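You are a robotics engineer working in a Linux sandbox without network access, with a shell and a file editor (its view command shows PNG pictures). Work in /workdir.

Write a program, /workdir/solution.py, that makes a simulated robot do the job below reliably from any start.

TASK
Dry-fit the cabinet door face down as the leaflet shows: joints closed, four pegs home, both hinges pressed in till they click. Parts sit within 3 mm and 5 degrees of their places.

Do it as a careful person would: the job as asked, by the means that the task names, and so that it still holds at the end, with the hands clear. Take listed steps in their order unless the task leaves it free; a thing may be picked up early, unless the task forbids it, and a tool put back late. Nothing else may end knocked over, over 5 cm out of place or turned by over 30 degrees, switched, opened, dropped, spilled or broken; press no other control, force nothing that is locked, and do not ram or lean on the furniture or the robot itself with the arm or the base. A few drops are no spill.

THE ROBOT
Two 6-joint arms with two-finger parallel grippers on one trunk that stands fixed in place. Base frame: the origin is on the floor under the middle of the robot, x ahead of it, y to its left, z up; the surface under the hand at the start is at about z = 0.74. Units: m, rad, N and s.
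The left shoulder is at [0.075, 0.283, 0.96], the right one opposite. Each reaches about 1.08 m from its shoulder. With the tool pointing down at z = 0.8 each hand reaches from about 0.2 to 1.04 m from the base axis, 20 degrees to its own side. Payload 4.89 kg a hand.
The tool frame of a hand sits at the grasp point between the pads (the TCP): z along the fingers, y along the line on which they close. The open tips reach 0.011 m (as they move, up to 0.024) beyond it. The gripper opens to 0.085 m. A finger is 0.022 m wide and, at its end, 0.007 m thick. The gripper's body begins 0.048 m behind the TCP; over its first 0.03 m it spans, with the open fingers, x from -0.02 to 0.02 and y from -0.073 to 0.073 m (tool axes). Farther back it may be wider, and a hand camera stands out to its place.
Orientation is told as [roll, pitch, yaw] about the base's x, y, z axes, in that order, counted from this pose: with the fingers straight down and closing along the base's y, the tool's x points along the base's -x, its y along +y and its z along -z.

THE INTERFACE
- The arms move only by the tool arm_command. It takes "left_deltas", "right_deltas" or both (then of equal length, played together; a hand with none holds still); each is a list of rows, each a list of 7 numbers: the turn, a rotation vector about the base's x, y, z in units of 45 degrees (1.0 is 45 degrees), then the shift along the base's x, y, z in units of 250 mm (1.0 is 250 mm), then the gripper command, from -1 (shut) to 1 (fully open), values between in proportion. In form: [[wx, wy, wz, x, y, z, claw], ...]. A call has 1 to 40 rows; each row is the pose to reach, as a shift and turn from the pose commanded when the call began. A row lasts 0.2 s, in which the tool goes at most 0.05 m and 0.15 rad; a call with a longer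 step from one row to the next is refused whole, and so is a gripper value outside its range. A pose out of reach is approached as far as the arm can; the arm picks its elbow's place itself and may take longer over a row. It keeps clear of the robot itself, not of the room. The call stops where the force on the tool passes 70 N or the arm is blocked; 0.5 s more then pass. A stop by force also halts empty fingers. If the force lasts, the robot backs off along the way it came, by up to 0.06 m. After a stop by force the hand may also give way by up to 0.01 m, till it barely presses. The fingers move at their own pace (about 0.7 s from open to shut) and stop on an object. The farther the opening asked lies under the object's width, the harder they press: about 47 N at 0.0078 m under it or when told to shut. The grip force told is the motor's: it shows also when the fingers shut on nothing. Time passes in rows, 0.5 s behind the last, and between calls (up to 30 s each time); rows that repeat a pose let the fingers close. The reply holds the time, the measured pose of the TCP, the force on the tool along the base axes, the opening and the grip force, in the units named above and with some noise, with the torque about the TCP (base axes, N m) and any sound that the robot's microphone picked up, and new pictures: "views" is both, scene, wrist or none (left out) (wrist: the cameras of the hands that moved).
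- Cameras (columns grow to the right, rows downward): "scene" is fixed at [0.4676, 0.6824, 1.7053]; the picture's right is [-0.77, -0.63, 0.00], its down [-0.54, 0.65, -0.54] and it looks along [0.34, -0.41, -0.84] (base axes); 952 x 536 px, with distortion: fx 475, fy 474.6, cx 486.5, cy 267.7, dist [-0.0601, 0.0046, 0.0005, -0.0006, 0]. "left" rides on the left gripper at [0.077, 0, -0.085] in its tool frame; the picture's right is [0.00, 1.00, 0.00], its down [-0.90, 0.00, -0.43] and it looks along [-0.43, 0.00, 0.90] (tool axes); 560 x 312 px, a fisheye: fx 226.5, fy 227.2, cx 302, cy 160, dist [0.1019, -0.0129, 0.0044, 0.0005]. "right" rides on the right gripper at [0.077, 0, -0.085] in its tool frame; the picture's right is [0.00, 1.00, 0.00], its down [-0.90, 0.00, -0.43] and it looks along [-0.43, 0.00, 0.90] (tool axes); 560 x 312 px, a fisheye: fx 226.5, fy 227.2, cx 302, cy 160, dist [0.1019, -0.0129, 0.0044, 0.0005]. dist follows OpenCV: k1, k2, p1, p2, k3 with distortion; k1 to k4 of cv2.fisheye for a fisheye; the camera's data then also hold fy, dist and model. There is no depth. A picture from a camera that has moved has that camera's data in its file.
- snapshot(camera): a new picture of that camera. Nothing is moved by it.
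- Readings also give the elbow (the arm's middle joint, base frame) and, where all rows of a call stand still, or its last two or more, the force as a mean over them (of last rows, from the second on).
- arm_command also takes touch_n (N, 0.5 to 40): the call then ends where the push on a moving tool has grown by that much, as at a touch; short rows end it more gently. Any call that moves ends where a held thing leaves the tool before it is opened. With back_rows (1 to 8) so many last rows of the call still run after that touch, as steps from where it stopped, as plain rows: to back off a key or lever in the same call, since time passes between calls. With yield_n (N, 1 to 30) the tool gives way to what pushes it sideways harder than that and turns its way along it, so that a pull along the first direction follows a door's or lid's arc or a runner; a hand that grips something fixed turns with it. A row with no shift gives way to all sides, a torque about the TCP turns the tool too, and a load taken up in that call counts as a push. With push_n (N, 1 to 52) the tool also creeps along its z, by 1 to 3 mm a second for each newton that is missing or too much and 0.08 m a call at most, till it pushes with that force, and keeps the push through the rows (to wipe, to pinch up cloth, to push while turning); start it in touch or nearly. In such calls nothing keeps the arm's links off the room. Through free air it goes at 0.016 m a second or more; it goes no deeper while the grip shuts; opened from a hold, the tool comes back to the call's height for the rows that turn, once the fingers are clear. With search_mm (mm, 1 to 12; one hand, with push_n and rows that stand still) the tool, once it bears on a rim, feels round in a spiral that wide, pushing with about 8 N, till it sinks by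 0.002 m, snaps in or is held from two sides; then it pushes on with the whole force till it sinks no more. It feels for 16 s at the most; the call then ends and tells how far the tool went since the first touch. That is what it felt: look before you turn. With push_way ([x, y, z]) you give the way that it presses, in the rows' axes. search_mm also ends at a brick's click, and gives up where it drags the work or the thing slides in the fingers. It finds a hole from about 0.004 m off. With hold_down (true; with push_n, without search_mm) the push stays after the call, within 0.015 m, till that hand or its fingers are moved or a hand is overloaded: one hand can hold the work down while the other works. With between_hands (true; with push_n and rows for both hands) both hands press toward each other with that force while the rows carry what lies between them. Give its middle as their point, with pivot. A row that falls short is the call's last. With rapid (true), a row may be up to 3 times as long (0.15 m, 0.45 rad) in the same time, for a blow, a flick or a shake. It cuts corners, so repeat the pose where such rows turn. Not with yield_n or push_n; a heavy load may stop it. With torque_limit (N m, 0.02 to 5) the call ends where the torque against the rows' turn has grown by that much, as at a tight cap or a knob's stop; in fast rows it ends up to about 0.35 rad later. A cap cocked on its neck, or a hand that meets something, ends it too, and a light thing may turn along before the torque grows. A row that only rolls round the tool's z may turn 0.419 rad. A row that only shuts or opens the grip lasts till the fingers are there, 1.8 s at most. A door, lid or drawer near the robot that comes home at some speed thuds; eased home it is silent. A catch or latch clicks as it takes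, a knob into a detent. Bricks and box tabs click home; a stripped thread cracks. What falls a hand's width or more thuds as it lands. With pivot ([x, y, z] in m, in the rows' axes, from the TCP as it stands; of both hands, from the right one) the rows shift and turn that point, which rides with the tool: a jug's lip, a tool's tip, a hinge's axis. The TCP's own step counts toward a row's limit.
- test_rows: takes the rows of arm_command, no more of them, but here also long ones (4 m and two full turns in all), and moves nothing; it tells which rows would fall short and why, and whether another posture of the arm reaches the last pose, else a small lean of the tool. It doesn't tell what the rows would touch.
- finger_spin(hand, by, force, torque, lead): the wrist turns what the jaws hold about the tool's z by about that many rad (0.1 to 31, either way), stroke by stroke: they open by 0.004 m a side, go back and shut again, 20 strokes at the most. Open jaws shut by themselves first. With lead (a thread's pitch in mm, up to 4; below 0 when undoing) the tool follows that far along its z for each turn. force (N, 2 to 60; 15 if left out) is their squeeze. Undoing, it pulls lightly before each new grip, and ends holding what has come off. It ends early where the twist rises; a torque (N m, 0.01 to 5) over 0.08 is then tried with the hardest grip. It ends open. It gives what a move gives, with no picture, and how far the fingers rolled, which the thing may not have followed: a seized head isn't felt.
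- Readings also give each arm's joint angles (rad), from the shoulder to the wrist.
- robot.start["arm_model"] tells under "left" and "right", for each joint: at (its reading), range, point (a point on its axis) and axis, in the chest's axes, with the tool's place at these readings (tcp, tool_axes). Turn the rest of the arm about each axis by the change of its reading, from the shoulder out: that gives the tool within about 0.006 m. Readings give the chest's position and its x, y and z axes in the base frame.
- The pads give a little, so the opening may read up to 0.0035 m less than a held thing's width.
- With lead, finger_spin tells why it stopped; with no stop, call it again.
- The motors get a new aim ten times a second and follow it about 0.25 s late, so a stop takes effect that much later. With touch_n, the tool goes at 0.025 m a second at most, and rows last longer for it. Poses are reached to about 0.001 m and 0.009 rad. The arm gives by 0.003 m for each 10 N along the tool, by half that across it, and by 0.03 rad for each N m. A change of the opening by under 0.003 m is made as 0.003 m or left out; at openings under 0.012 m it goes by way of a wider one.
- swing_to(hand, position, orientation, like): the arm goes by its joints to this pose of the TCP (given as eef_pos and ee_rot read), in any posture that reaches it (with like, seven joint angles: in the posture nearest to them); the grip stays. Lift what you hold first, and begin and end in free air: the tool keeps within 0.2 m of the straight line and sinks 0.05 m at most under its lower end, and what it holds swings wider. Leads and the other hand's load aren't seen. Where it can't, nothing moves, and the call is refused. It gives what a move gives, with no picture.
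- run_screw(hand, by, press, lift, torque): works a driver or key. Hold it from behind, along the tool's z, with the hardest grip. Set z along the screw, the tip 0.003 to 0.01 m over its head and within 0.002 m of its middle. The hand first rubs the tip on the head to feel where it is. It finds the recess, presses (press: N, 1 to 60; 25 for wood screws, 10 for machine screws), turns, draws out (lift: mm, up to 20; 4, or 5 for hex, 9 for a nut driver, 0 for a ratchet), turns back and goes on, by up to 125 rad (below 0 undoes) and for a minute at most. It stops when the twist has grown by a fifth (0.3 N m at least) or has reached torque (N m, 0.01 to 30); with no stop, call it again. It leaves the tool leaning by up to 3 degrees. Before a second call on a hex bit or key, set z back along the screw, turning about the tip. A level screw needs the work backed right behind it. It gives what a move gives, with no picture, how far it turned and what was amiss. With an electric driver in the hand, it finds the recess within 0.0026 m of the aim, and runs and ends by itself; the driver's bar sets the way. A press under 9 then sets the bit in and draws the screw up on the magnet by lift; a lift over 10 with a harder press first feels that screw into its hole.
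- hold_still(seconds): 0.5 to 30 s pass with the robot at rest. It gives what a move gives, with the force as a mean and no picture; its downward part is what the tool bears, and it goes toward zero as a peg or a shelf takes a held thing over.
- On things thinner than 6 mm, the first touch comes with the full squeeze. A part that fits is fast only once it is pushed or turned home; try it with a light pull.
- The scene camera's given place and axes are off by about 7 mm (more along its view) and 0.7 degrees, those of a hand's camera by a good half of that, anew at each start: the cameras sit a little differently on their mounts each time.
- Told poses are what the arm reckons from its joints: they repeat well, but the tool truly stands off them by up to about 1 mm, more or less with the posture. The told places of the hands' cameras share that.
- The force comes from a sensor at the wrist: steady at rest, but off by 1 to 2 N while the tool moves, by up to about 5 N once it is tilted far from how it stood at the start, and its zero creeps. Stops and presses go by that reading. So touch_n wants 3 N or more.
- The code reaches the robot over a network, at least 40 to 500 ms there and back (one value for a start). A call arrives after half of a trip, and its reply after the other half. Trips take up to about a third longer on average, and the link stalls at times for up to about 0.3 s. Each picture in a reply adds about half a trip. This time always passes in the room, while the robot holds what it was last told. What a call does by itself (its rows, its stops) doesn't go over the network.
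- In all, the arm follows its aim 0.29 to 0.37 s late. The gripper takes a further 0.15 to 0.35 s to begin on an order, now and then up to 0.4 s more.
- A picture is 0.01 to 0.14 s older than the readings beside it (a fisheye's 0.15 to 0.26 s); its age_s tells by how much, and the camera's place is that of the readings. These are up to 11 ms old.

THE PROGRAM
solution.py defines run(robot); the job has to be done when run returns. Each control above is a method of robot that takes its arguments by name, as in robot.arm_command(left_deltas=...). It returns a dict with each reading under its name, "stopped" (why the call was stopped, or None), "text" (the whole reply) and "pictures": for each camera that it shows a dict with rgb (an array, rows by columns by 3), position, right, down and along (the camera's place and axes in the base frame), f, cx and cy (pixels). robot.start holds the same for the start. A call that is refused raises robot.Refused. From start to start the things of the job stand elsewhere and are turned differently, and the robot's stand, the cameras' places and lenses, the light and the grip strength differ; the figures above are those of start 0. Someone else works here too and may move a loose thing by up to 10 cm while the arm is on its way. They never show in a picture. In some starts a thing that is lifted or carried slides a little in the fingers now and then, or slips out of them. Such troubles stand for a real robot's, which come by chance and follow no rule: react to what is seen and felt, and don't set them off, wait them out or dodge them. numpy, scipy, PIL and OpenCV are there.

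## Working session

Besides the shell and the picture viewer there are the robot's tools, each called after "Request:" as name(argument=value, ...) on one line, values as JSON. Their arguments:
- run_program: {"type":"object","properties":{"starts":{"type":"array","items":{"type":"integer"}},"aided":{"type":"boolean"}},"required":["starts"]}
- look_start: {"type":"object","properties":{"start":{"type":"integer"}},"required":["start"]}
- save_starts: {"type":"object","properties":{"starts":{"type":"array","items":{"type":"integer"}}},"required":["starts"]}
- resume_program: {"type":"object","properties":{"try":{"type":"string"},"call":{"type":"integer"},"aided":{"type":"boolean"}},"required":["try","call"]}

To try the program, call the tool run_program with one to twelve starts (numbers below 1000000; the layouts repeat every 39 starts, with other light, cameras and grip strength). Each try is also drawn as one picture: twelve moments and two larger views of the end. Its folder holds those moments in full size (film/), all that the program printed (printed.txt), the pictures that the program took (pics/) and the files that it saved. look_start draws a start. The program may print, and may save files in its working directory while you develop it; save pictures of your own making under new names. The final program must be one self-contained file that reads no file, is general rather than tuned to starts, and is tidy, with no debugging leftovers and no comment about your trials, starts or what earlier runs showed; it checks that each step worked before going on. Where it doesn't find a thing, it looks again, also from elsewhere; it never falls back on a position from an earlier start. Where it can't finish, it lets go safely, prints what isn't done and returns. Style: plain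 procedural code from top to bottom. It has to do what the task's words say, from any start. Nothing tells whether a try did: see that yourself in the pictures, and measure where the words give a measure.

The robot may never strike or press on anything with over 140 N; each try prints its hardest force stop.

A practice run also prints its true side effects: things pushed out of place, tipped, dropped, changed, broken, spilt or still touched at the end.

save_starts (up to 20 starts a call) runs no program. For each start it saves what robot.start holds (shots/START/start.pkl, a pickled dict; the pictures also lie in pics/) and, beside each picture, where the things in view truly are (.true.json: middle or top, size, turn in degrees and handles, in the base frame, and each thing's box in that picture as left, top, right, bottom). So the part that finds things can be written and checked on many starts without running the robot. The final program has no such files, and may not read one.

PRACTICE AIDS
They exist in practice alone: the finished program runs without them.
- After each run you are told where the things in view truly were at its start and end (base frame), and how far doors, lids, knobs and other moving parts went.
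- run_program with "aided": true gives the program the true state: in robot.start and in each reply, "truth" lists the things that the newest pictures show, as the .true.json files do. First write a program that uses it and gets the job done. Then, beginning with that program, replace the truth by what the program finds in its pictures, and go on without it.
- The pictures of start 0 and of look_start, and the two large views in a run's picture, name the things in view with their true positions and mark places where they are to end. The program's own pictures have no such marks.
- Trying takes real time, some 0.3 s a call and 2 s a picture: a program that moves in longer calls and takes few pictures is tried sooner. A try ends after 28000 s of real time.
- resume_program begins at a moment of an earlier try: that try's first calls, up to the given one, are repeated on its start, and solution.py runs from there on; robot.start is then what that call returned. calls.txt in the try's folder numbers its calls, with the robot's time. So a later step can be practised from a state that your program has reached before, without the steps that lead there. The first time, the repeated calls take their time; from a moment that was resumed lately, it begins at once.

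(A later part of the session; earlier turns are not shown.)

View /workdir/runs/019_start189/film.png

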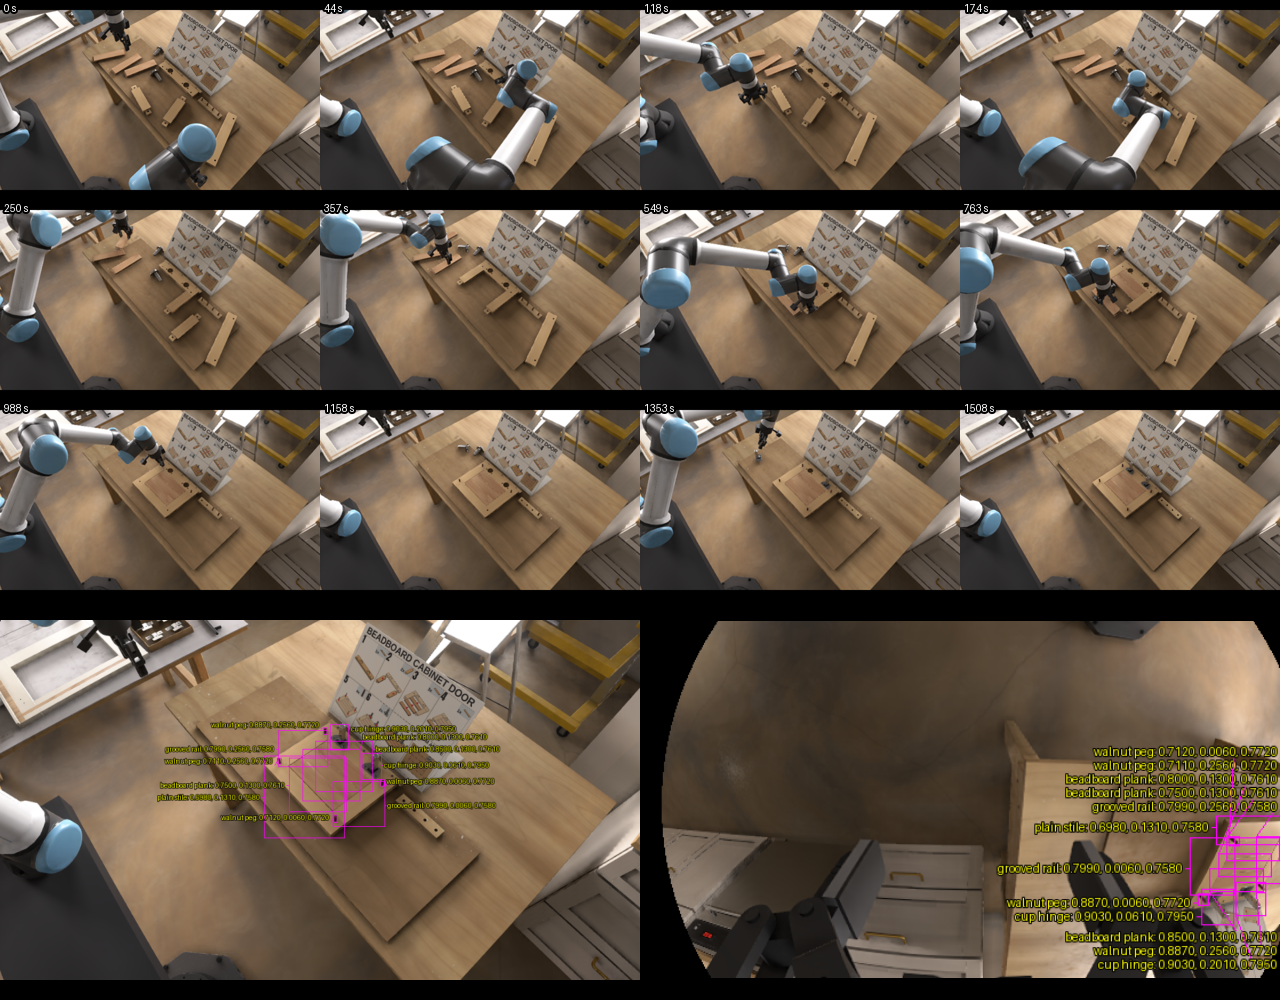

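```bash
cd /workdir; sed -n 340,404p runs/019_start189/trace.txt | cut -c1-190; echo ...; grep -n "^##" runs/019_start189/trace.txt | awk -F: '$1>404 && $1<500' | cut -c1-190
```

```text
287 596.8 l n=1 {'touch_n': 5} e=[ 0.  -0.5  1.1] p=[0.6943, 0.1308, 0.7791] r=[-0.003, -0.002, 1.566] F=[-0.8, 0.0, 2.6] w=0.0501  
## [287 597s] line up [-0.2  0.2 -0.7] [0. 0. 0.]
288 597.8 l n=1 {'touch_n': 5} e=[ 0.2 -0.5  1.5] p=[0.6944, 0.1309, 0.7791] r=[-0.003, -0.002, 1.566] F=[-0.2, 0.8, 4.6] w=0.0501  
## [288 598s] line up [-0.3  0.1 -0.7] [0. 0. 0.]
289 598.8 l n=1 {'touch_n': 5} e=[ 0.2 -0.6  2. ] p=[0.6942, 0.1309, 0.7791] r=[-0.005, 0.0, 1.564] F=[1.4, -0.8, 3.9] w=0.0501  
290 601.0 l n=18 {'touch_n': 5} e=[0. 0. 0.] p=[0.698, 0.1308, 0.779] r=[-0.003, -0.002, 1.568] F=[0.4, -0.4, 2.6] w=0.0501 stopped in row 8 (left hand): the force on the tool changed by as 
291 602.4 l n=13 {'touch_n': 5} e=[0. 0. 0.] p=[0.6982, 0.1308, 0.779] r=[-0.002, 0.0, 1.569] F=[0.3, -0.1, 1.5] w=0.0501 stopped in row 4 (left hand): the force on the tool changed by as mu
## [291 602s] slid plank 0 -0.0005 in by 0.1 F [ 0.3 -0.1  1.5]
292 603.6 l n=2  e=[ 1.3  0.5 -0.1] p=[0.6954, 0.1313, 0.7789] r=[-0.002, 0.0, 1.568] F=[2.4, -0.1, 3.9] w=0.0501  
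293 604.5 l n=1  e=[ 1.1  0.5 -0.1] p=[0.6952, 0.1313, 0.7789] r=[-0.002, 0.0, 1.568] F=[2.3, -0.1, 3.7] w=0.0501  
294 605.5 l n=1 {'touch_n': 7} e=[ 0.9 -0.2 -0.1] p=[0.695, 0.1314, 0.7789] r=[-0.002, 0.0, 1.568] F=[1.6, -1.8, 3.3] w=0.0501  
## [294 606s] line up [-0.9  0.3  0.1] [0. 0. 0.]
295 606.5 l n=1 {'touch_n': 5} e=[ 0.8  0.4 -0. ] p=[0.6943, 0.1322, 0.779] r=[-0.002, 0.0, 1.568] F=[1.9, -1.8, 3.6] w=0.0501  
## [295 606s] line up [-0.2 -0.5 -0. ] [0. 0. 0.]
296 607.9 l n=1 {'touch_n': 5} e=[0. 0. 0.] p=[0.694, 0.132, 0.779] r=[-0.002, 0.0, 1.568] F=[-1.5, 0.1, 2.9] w=0.0501 stopped in row 1 (left hand): the force on the tool changed by as much 
297 609.0 l n=18 {'touch_n': 5} e=[0. 0. 0.] p=[0.6941, 0.1321, 0.779] r=[-0.002, 0.0, 1.568] F=[-0.5, 0.3, 2.2] w=0.0501 stopped in row 2 (left hand): the force on the tool changed by as mu
## [297 609s] slid plank 0.0007 0 in by -4.0 F [-0.5  0.3  2.2]
298 610.0 l n=1  e=[ 0.1 -0.1 -0. ] p=[0.6942, 0.132, 0.779] r=[-0.002, 0.0, 1.568] F=[-2.5, 0.2, 5.6] w=0.0501  
299 611.0 l n=1  e=[ 0.1 -0.1 -0. ] p=[0.6942, 0.132, 0.779] r=[-0.004, 0.0, 1.568] F=[-0.1, -0.3, 3.6] w=0.0501  
300 611.9 l n=1 {'touch_n': 7} e=[ 0.3  1.  -0.1] p=[0.6944, 0.1312, 0.7789] r=[-0.002, 0.0, 1.569] F=[0.2, 1.3, 3.6] w=0.0501  
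## [300 612s] line up [-0.3 -1.   0.1] [ 0.  0. -0.]
301 612.9 l n=1 {'touch_n': 5} e=[ 0.2  1.2 -0.1] p=[0.6942, 0.1308, 0.7789] r=[-0.002, 0.0, 1.567] F=[-0.3, 1.5, 5.4] w=0.0501  
## [301 613s] line up [-0.1 -0.5  0.1] [0. 0. 0.]
302 613.9 l n=1 {'touch_n': 5} e=[ 0.3  0.6 -0.1] p=[0.6942, 0.1298, 0.779] r=[-0.002, 0.0, 1.567] F=[1.6, 1.3, 4.4] w=0.0501  
## [302 614s] line up [-0.1  0.5 -0. ] [0. 0. 0.]
303 614.8 l n=1 {'touch_n': 5} e=[ 0.1  0.2 -0.1] p=[0.6939, 0.1297, 0.7789] r=[-0.002, 0.0, 1.567] F=[-0.4, 2.0, 4.9] w=0.0501  
304 616.8 l n=18 {'touch_n': 5} e=[0. 0. 0.] p=[0.6966, 0.1296, 0.7789] r=[-0.002, 0.0, 1.567] F=[0.2, 0.8, 2.6] w=0.0501 stopped in row 6 (left hand): the force on the tool changed by as mu
305 618.7 l n=15 {'touch_n': 5} e=[0. 0. 0.] p=[0.6984, 0.1293, 0.7791] r=[-0.001, 0.0, 1.569] F=[-0.8, 0.0, 4.2] w=0.0501 stopped in row 7 (left hand): the force on the tool changed by as m
306 620.0 l n=13 {'touch_n': 5} e=[0. 0. 0.] p=[0.6984, 0.1293, 0.7791] r=[-0.001, 0.0, 1.57] F=[1.0, -0.1, 2.6] w=0.0501 stopped in row 3 (left hand): the force on the tool changed by as mu
## [306 620s] slid plank -0.0007 0 in by 0.3 F [ 1.  -0.1  2.6]
307 621.1 l n=2  e=[ 1.1  0.4 -0.1] p=[0.6952, 0.1297, 0.779] r=[-0.002, 0.0, 1.567] F=[3.2, -0.1, 4.7] w=0.0501  
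308 622.1 l n=1  e=[ 0.7  0.4 -0.6] p=[0.6948, 0.1297, 0.779] r=[-0.004, 0.0, 1.567] F=[2.2, 0.0, 4.1] w=0.0501  
309 623.1 l n=1 {'touch_n': 7} e=[ 0.6  0.2 -0.5] p=[0.6947, 0.1311, 0.7791] r=[-0.002, -0.002, 1.562] F=[1.0, -1.4, 4.6] w=0.0501  
## [309 623s] line up [-0.6 -0.2  0.5] [0. 0. 6.]
310 624.0 l n=1 {'touch_n': 5} e=[ 0.6  0.5 -0.8] p=[0.6943, 0.1313, 0.7791] r=[-0.002, -0.002, 1.567] F=[1.3, -1.0, 3.8] w=0.0501  
## [310 624s] line up [-0.2 -0.3  0.5] [0. 0. 0.]
311 625.0 l n=1 {'touch_n': 5} e=[ 0.8  0.7 -1.1] p=[0.6944, 0.1313, 0.7791] r=[-0.002, -0.002, 1.569] F=[1.1, 0.6, 1.6] w=0.0501  
## [311 625s] line up [-0.3 -0.4  0.5] [ 0.  0. -0.]
312 626.0 l n=1 {'touch_n': 5} e=[ 0.3  0.4 -1.5] p=[0.6937, 0.1307, 0.779] r=[-0.002, -0.002, 1.569] F=[0.8, 0.6, 2.2] w=0.0501  
313 628.8 l n=19 {'touch_n': 5} e=[0. 0. 0.] p=[0.6981, 0.1307, 0.779] r=[-0.002, -0.002, 1.571] F=[0.0, 0.2, -0.5] w=0.0501 stopped in row 11 (left hand): the force on the tool changed by a
314 630.0 l n=13 {'touch_n': 5} e=[0. 0. 0.] p=[0.6982, 0.1306, 0.779] r=[-0.002, -0.002, 1.571] F=[0.1, -0.1, -1.1] w=0.0501 stopped in row 3 (left hand): the force on the tool changed by a
## [314 630s] slid plank 0 0.0006 in by 0.1 F [ 0.1 -0.1 -1.1]
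315 631.2 l n=2  e=[ 0.3  0.2 -0.1] p=[0.6944, 0.1308, 0.7789] r=[-0.002, -0.002, 1.569] F=[1.7, 0.0, 2.0] w=0.0501  
316 632.2 l n=1  e=[-0.2  0.1 -0.1] p=[0.6939, 0.1307, 0.7789] r=[-0.002, 0.0, 1.571] F=[-0.4, -0.1, 3.1] w=0.0501  
317 633.1 l n=1 {'touch_n': 7} e=[ 0.2 -0.1 -0. ] p=[0.6943, 0.1323, 0.779] r=[0.004, -0.002, 1.562] F=[0.2, -1.8, 2.7] w=0.0501  
## [317 633s] line up [-0.1  0.1  0.1] [-0. -0.  6.]
318 634.1 l n=1 {'touch_n': 5} e=[ 0.2 -0.2 -0.1] p=[0.6943, 0.1323, 0.779] r=[0.002, -0.002, 1.567] F=[0.3, 0.0, 2.4] w=0.0501  
## [318 634s] line up [-0.1  0.2  0.1] [-0. -0.  0.]
319 636.6 l n=18 {'touch_n': 5} e=[0. 0. 0.] p=[0.6982, 0.1325, 0.7789] r=[0.003, -0.002, 1.571] F=[-0.3, -0.2, -0.1] w=0.0501 stopped in row 9 (left hand): the force on the tool changed by 
320 637.9 l n=13 {'touch_n': 5} e=[0. 0. 0.] p=[0.6983, 0.1325, 0.7789] r=[0.003, -0.002, 1.571] F=[-0.8, -0.5, -0.6] w=0.0501 stopped in row 3 (left hand): the force on the tool changed by 
## [320 638s] slid plank 0.0015 0 in by 0.2 F [-0.8 -0.5 -0.6]
321 639.1 l n=2  e=[0.5 0.2 0.1] p=[0.6946, 0.1327, 0.779] r=[0.0, -0.002, 1.571] F=[0.6, 0.4, 2.2] w=0.0501  
322 640.0 l n=1  e=[ 0.5  0.2 -0. ] p=[0.6946, 0.1327, 0.779] r=[0.0, -0.002, 1.571] F=[0.9, -0.4, 2.7] w=0.0501  
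323 641.0 l n=1 {'touch_n': 7} e=[ 0.2  0.6 -0. ] p=[0.6943, 0.13, 0.779] r=[0.0, -0.002, 1.573] F=[0.2, 1.5, 3.1] w=0.0501  
## [323 641s] line up [-0.2 -0.7  0. ] [-0.  0. -0.]
324 642.0 l n=1 {'touch_n': 5} e=[ 0.3  1.  -0. ] p=[0.6943, 0.1299, 0.779] r=[0.0, -0.002, 1.573] F=[0.1, 1.3, 3.3] w=0.0501  
## [324 642s] line up [-0.2 -0.6  0. ] [-0.  0. -0.]
325 643.0 l n=1 {'touch_n': 5} e=[ 0.5  0.7 -0. ] p=[0.6944, 0.1292, 0.779] r=[0.002, -0.002, 1.573] F=[-0.1, 1.3, 2.7] w=0.0501  
## [325 643s] line up [-0.2  0.1  0.1] [-0. -0. -0.]
326 645.5 l n=18 {'touch_n': 5} e=[0. 0. 0.] p=[0.6984, 0.1284, 0.779] r=[0.003, -0.002, 1.571] F=[-0.9, -0.3, 0.2] w=0.0501 stopped in row 9 (left hand): the force on the tool changed by as
327 646.8 l n=13 {'touch_n': 5} e=[0. 0. 0.] p=[0.6984, 0.1285, 0.779] r=[0.002, -0.002, 1.571] F=[0.4, -0.5, -1.0] w=0.0501 stopped in row 3 (left hand): the force on the tool changed by as
## [327 647s] slid plank -0.0015 0 in by 0.3 F [ 0.4 -0.5 -1. ]
328 648.0 l n=2  e=[ 0.7 -0.1 -0.3] p=[0.6948, 0.1284, 0.7787] r=[0.0, -0.002, 1.571] F=[0.4, 1.3, 3.9] w=0.0501  
329 649.5 l n=9 {'touch_n': 6} e=[0. 0. 0.] p=[0.6875, 0.1293, 0.7787] r=[0.0, -0.002, 1.571] F=[-2.0, 0.8, 2.9] w=0.0501 stopped in row 4 (left hand): the force on the tool changed by as mu
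## [329 650s] TROUBLE the plank does not enter its joint 
...
421:## [357 689s] displacement fence 0.86 [ 0.5 -0.8  0. ] 0.04deg [0. 0. 0.]
422:## [357 689s] displacement hinge stile 0.85 [ 0.4  0.2 -0. ] 0.16deg [0. 0. 0.]
423:## [357 689s] candidates plain stile [(0.99), (0.67), (0.5), (0.47)]
424:## [357 689s] found 0.99 plain stile [ 0.822  -0.2892  0.768 ] yaw 109.4 lean 0.0
425:## [357 689s] candidates plank [(0.94), (0.63), (0.61), (0.22)]
426:## [357 689s] found 0.94 plank [0.6888 0.1294 0.761 ] yaw -0.1 lean 0.0
427:## [357 689s] candidates hinge [(0.96), (0.93), (0.6), (0.51), (0.42), (0.41), (0.37)]
428:## [357 689s] found 0.96 hinge [0.9518 0.3813 0.7552] yaw 12.3 lean 96.4
429:## [357 689s] found 0.93 hinge [0.9024 0.4714 0.761 ] yaw -59.8 lean 104.0
430:## [357 689s] candidates peg [(0.73), (0.73), (0.73), (0.73), (0.71), (0.71), (0.65)]
431:## [357 689s] found 0.73 peg [ 0.9006 -0.1903  0.769 ] yaw -0.3 lean 0.0
432:## [357 689s] found 0.73 peg [ 0.9005 -0.1502  0.769 ] yaw -0.3 lean 0.0
433:## [357 689s] found 0.71 peg [ 0.9006 -0.1103  0.769 ] yaw -0.2 lean 0.0
434:## [357 689s] found 0.65 peg [ 0.9006 -0.0702  0.769 ] yaw -0.1 lean 0.0
435:## [357 689s] ==== step plank cpu 131
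436:## [357 689s] take plank [0.6888 0.1294 0.761 ] yaw -0.1 lean 0.0 left cost 0.4 tool [0.689 0.129 0.772] [ 0. -0. 90.] -> [0.66  0.131 0.772] [ 0.  0. 90.] True
440:## [362 730s] confirm plank 0.99 plank [0.6883 0.1293 0.761 ] yaw -0.1 lean 0.0 moved [-0.5 -0.1  0. ] -0.01deg
451:## [374 751s] remeasure rail 0.98 102 moved [ 0.6 -0.4 -0. ] 0.07deg
452:## [374 751s] remeasure rail 0.97 101 moved [ 0.7 -0.2  0. ] 0.25deg
453:## [374 751s] confirm plank 0.92 plank [0.6606 0.1307 0.761 ] yaw -0.1 lean 0.0 moved [ 0.6 -0.2  0. ] -0.05deg
454:## [374 751s] rail ends apart 249.6 [array([-189.8, -125.2,    0. ]), array([-190.5,  124.5,    0. ])]
461:## [380 765s] line up [-0.  -0.3  0.3] [ 0.  0. -0.]
463:## [381 766s] line up [-0.  -0.3  0.3] [ 0.  0. -0.]
465:## [382 767s] line up [ 0.6  0.4 -0.4] [ 0.  0. -0.]
468:## [384 772s] slid plank 0 0 in by 9.3 F [ 0.4 -0.6 -1. ]
470:## [385 775s] slid on, left 18.1 F [-0.7 -0.5 -0.2]
477:## [391 790s] pushed plank left [ 0.6 -0.5 -0.3] 0.06deg F [-1.6 -0.4  0.5]
479:## [392 792s] ==== step plank cpu 133
483:## [398 798s] remeasure hinge stile 0.95 239 moved [ 0.4 -0.2  0. ] 0.09deg
484:## [398 798s] remeasure plank 0.98 57 moved [ 1.1  0.  -0. ] 0.01deg
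485:## [398 798s] gap plank [[-0.3, -0.1], [-0.2, -0.2]] door [1.  0.4 0. ] -0.04deg
486:## [398 798s] ==== step plain stile cpu 134
487:## [398 798s] take plain stile [ 0.822  -0.2892  0.768 ] yaw 109.4 lean 0.0 right cost 0.9 tool [ 0.822 -0.289  0.774] [  -0.   -0. -161.] -> [0.65  0.13  0.774] [  0.   0. -90.] True
492:## [404 812s] confirm plain stile 0.99 plain stile [ 0.822 -0.288  0.768] yaw 109.4 lean 0.0 moved [ 0.   1.2 -0. ] -0.01deg
```

```bash
cd /workdir; grep -n "^##" runs/019_start180/trace.txt | grep -i "hinge " | grep -v "hinge stile" | cut -c1-220
```

```text
42:## [48 84s] candidates hinge [(0.9), (0.9), (0.83), (0.4), (0.4), (0.39), (0.38)]
43:## [48 84s] found 0.9 hinge [0.7362 0.324  0.761 ] yaw 142.8 lean 104.0
44:## [48 84s] found 0.83 hinge [0.9533 0.6096 0.7595] yaw 91.0 lean 99.0
94:## [81 168s] take hinge [0.7362 0.324  0.761 ] yaw 142.8 lean 104.0 left cost 0.8 tool [0.739 0.322 0.78 ] [  0.  -0. 143.] -> [ 0.768 -0.055  0.78 ] [  0.   0. -60.] True
98:## [87 183s] confirm hinge 0.92 hinge [0.7359 0.3238 0.761 ] yaw 142.8 lean 104.0 moved [-0.3 -0.2  0. ] 0.00deg
521:## [428 788s] ==== step hinge cpu 100
522:## [428 788s] take hinge [ 0.7695 -0.0579  0.761 ] yaw -60.0 lean 104.0 left cost 3.5 tool [ 0.765 -0.051  0.776] [  0.  52. 120.] -> [0.711 0.415 0.792] [ -0. -52. -60.] False
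527:## [435 806s] confirm hinge 0.9 hinge [ 0.7694 -0.057   0.761 ] yaw -59.7 lean 104.0 moved [-0.1  0.9 -0. ] 0.25deg
540:## [449 835s] take hinge [0.7192 0.4003 0.788 ] yaw 120.0 lean 0.0 left cost 0.7 tool [0.72  0.399 0.795] [  0. -25. 120.] -> [0.901 0.11  0.802] [  0. -25.   0.] True
544:## [455 845s] confirm hinge 0.91 hinge [0.7197 0.4001 0.788 ] yaw 119.5 lean 0.0 moved [ 0.5 -0.2 -0. ] -0.54deg
550:## [461 856s] in hand hinge 0.61 39 [ 0.   0.9 -0. ]
559:## [466 866s] entered hinge 0 0 5.6 F [-0.7 -0.4 -0.3]
569:## [470 871s] hinge at [-0.4  0.2  0.3] -0.24deg True
573:## [474 875s] ==== step hinge cpu 106
574:## [474 875s] TROUBLE there is no way to move the hinge 
592:## [501 917s] candidates hinge [(0.93), (0.41), (0.36), (0.34), (0.34), (0.26), (0.26)]
593:## [501 917s] found 0.93 hinge [0.9436 0.6065 0.7576] yaw -88.2 lean 112.7
601:## [508 942s] ==== step hinge cpu 124
602:## [508 942s] take hinge [0.9436 0.6065 0.7576] yaw -88.2 lean 112.7 left cost 6.5 tool [0.943 0.609 0.778] [  1.  21. -88.] -> [0.72  0.417 0.782] [  0.  30. -30.] False
605:## [512 952s] confirm hinge 0.91 hinge [0.9433 0.6081 0.7568] yaw -89.5 lean 114.9 moved [-0.3  1.6 -0.9] -1.38deg
614:## [521 970s] take hinge [0.7192 0.4173 0.761 ] yaw -30.0 lean 104.0 left cost 3.4 tool [0.712 0.421 0.776] [  0.  52. 150.] -> [0.705 0.493 0.792] [ -0. -52. -30.] False
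619:## [528 987s] confirm hinge 0.92 hinge [0.7195 0.4177 0.761 ] yaw -29.6 lean 104.0 moved [0.3 0.4 0. ] 0.40deg
632:## [542 1014s] take hinge [0.7191 0.4851 0.788 ] yaw 150.0 lean 0.0 left cost 0.7 tool [0.72  0.485 0.795] [  0. -25. 150.] -> [0.9   0.25  0.802] [  0. -25.  -0.] True
637:## [549 1025s] confirm hinge 0.86 hinge [0.7203 0.4849 0.788 ] yaw 149.1 lean 0.0 moved [ 1.1 -0.2 -0. ] -0.92deg
644:## [556 1039s] in hand hinge 0.58 39 [ 0.   0.3 -0. ]
650:## [559 1047s] entered hinge 0 0 5.4 F [-1.6 -0.7 -0.6]
660:## [563 1052s] hinge at [-0.7 -0.1  0.1] -0.14deg True
664:## [567 1056s] ==== step hinge cpu 136
```

```bash
cd /workdir; sed -n 305,340p runs/019_start189/trace.txt | cut -c1-170; echo; grep -h "slid plank" runs/019_start1*/trace.txt runs/016_start1*/trace.txt | awk '{print $6,$7}' | sort | uniq -c
```

```text
## [260 552s] line up [-0.2 -0.   0.3] [ 0. -0.  0.]
261 553.4 l n=2  e=[ 0.1  0.1 -0.2] p=[0.7059, 0.006, 0.7765] r=[-0.002, 0.004, -0.002] F=[-0.3, -0.7, 0.5] w=0.0300  
262 555.0 l n=2  e=[ 0.1  0.1 -0.1] p=[0.7059, 0.006, 0.7766] r=[-0.002, 0.004, -0.002] F=[0.5, -0.3, 0.3] w=0.0409  
263 556.4 l n=3  e=[ 0.1  0.  -0.1] p=[0.7059, 0.0059, 0.8466] r=[-0.003, 0.004, -0.002] F=[0.7, 0.2, -0.2] w=0.0409  
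264 559.1 l n=9  e=[ 0.2 -0.1  0.1] p=[0.7063, 0.2558, 0.8068] r=[-0.003, 0.004, 0.0] F=[-0.2, -0.6, 0.0] w=0.0409  
265 561.4 l n=8 {'touch_n': 7} e=[ 0.5 -0.1 -0.5] p=[0.7066, 0.2558, 0.7762] r=[-0.003, 0.005, -0.002] F=[0.1, -0.7, 1.0] w=0.0409  
## [265 561s] line up [-0.5  0.1  0.5] [ 0. -0.  0.]
266 562.4 l n=1 {'touch_n': 5} e=[ 0.9 -0.2 -0.6] p=[0.7067, 0.2558, 0.7765] r=[-0.003, 0.004, -0.002] F=[-0.1, -0.8, 0.8] w=0.0409  
## [266 562s] line up [-0.6  0.1  0.2] [ 0. -0.  0.]
267 563.4 l n=1 {'touch_n': 5} e=[-0.2 -0.4 -0.6] p=[0.7052, 0.2556, 0.7766] r=[-0.003, 0.004, -0.002] F=[0.4, -0.2, 0.8] w=0.0409  
## [267 563s] line up [0.9 0.3 0.1] [ 0. -0.  0.]
268 564.4 l n=1 {'touch_n': 5} e=[-0.1 -0.   0.3] p=[0.7059, 0.2562, 0.7776] r=[-0.003, 0.004, -0.002] F=[0.4, -0.3, 0.3] w=0.0409  
269 566.1 l n=2  e=[-0.2 -0.2  0.2] p=[0.7058, 0.256, 0.7775] r=[-0.002, 0.004, -0.002] F=[-0.4, -0.1, 0.5] w=0.0300  
270 567.7 l n=2  e=[-0.2 -0.2  0.2] p=[0.7058, 0.256, 0.7775] r=[-0.002, 0.004, -0.002] F=[0.0, -0.2, 0.5] w=0.0409  
271 569.1 l n=3  e=[ 0.  -0.1 -0.2] p=[0.706, 0.2561, 0.8471] r=[-0.002, 0.002, -0.002] F=[0.9, -0.8, -0.9] w=0.0409  
272 571.7 l n=8  e=[ 0.1 -0.6 -0.2] p=[0.7109, 0.0603, 0.8628] r=[-0.003, 0.004, -0.002] F=[0.0, 0.4, 0.0] w=0.0851  
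274 574.1 l n=6  e=[ 0.1 -0.2  0.1] p=[0.7111, 0.2007, 0.8631] r=[-0.003, 0.004, -0.002] F=[0.1, -0.2, -0.3] w=0.0851  
## [275 574s] remeasure rail 0.97 102 moved [-0.1 -0.4 -0. ] 0.38deg
## [275 574s] remeasure rail 0.99 100 moved [-0.5  0.3  0. ] -0.22deg
## [275 574s] confirm plank 0.91 plank [0.6604 0.1305 0.761 ] yaw -0.0 lean 0.0 moved [-0.2 -0.1 -0. ] -0.00deg
## [275 574s] rail ends apart 249.7 [array([-190.4, -124.6,    0. ]), array([-191.1,  125. ,    0. ])]
276 579.2 l n=16  e=[0.  0.1 0. ] p=[0.6604, 0.1306, 0.8423] r=[-0.002, -0.002, 1.567] F=[0.0, -0.3, 0.5] w=0.0633  
277 580.4 l n=2  e=[-0.1  0.   0.3] p=[0.6603, 0.1305, 0.8006] r=[-0.002, -0.002, 1.567] F=[-0.2, 0.7, 0.0] w=0.0633  
278 582.8 l n=8 {'touch_n': 7} e=[-0.1  0.  -0.2] p=[0.6603, 0.1305, 0.7721] r=[-0.002, -0.002, 1.567] F=[0.0, -0.7, -0.4] w=0.0633  
279 585.2 l n=2  e=[-0.2  0.   0.1] p=[0.6602, 0.1305, 0.7724] r=[0.0, -0.002, 1.567] F=[0.5, 0.0, -0.5] w=0.0501  
280 586.3 l n=2  e=[-0.2 -0.1  0.2] p=[0.6602, 0.1304, 0.7792] r=[-0.002, -0.002, 1.567] F=[0.2, -0.3, -1.8] w=0.0501  
281 588.9 l n=9 {'touch_n': 7} e=[-0.2 -0.   0.2] p=[0.6939, 0.1309, 0.7792] r=[-0.002, -0.002, 1.567] F=[-0.6, 0.1, -0.1] w=0.0501  
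## [281 589s] line up [ 0.2  0.1 -0.2] [0. 0. 0.]
282 591.4 l n=18 {'touch_n': 5} e=[0. 0. 0.] p=[0.6983, 0.1305, 0.7793] r=[0.003, -0.002, 1.571] F=[-0.9, 0.0, -0.4] w=0.0501 stopped in row 9 (left hand): the force on t
283 592.7 l n=13 {'touch_n': 5} e=[0. 0. 0.] p=[0.6983, 0.1307, 0.7793] r=[0.003, -0.002, 1.571] F=[-1.2, 0.4, -0.5] w=0.0501 stopped in row 3 (left hand): the force on t
## [283 593s] slid plank 0 0 in by 0.2 F [-1.2  0.4 -0.5]
284 593.9 l n=2  e=[-0.  -0.2 -0.2] p=[0.6941, 0.1305, 0.7791] r=[0.002, -0.002, 1.571] F=[0.5, 0.6, -0.4] w=0.0501  
285 594.9 l n=1  e=[-0.  -0.3  0.6] p=[0.6941, 0.1304, 0.7791] r=[0.002, -0.002, 1.571] F=[0.2, 0.5, 1.9] w=0.0501  
286 595.9 l n=1 {'touch_n': 7} e=[-0.2 -0.5  0.6] p=[0.6939, 0.1304, 0.7791] r=[-0.003, -0.002, 1.567] F=[-0.2, 0.8, 3.0] w=0.0501  
## [286 596s] line up [ 0.2  0.6 -0.7] [0. 0. 0.]
287 596.8 l n=1 {'touch_n': 5} e=[ 0.  -0.5  1.1] p=[0.6943, 0.1308, 0.7791] r=[-0.003, -0.002, 1.566] F=[-0.8, 0.0, 2.6] w=0.0501  

      3 -0.0007 0
      3 -0.0015 0
      4 0 -0.0005
     74 0 0
      3 0 0.0006
      3 0.0007 0
      3 0.0015 0
```

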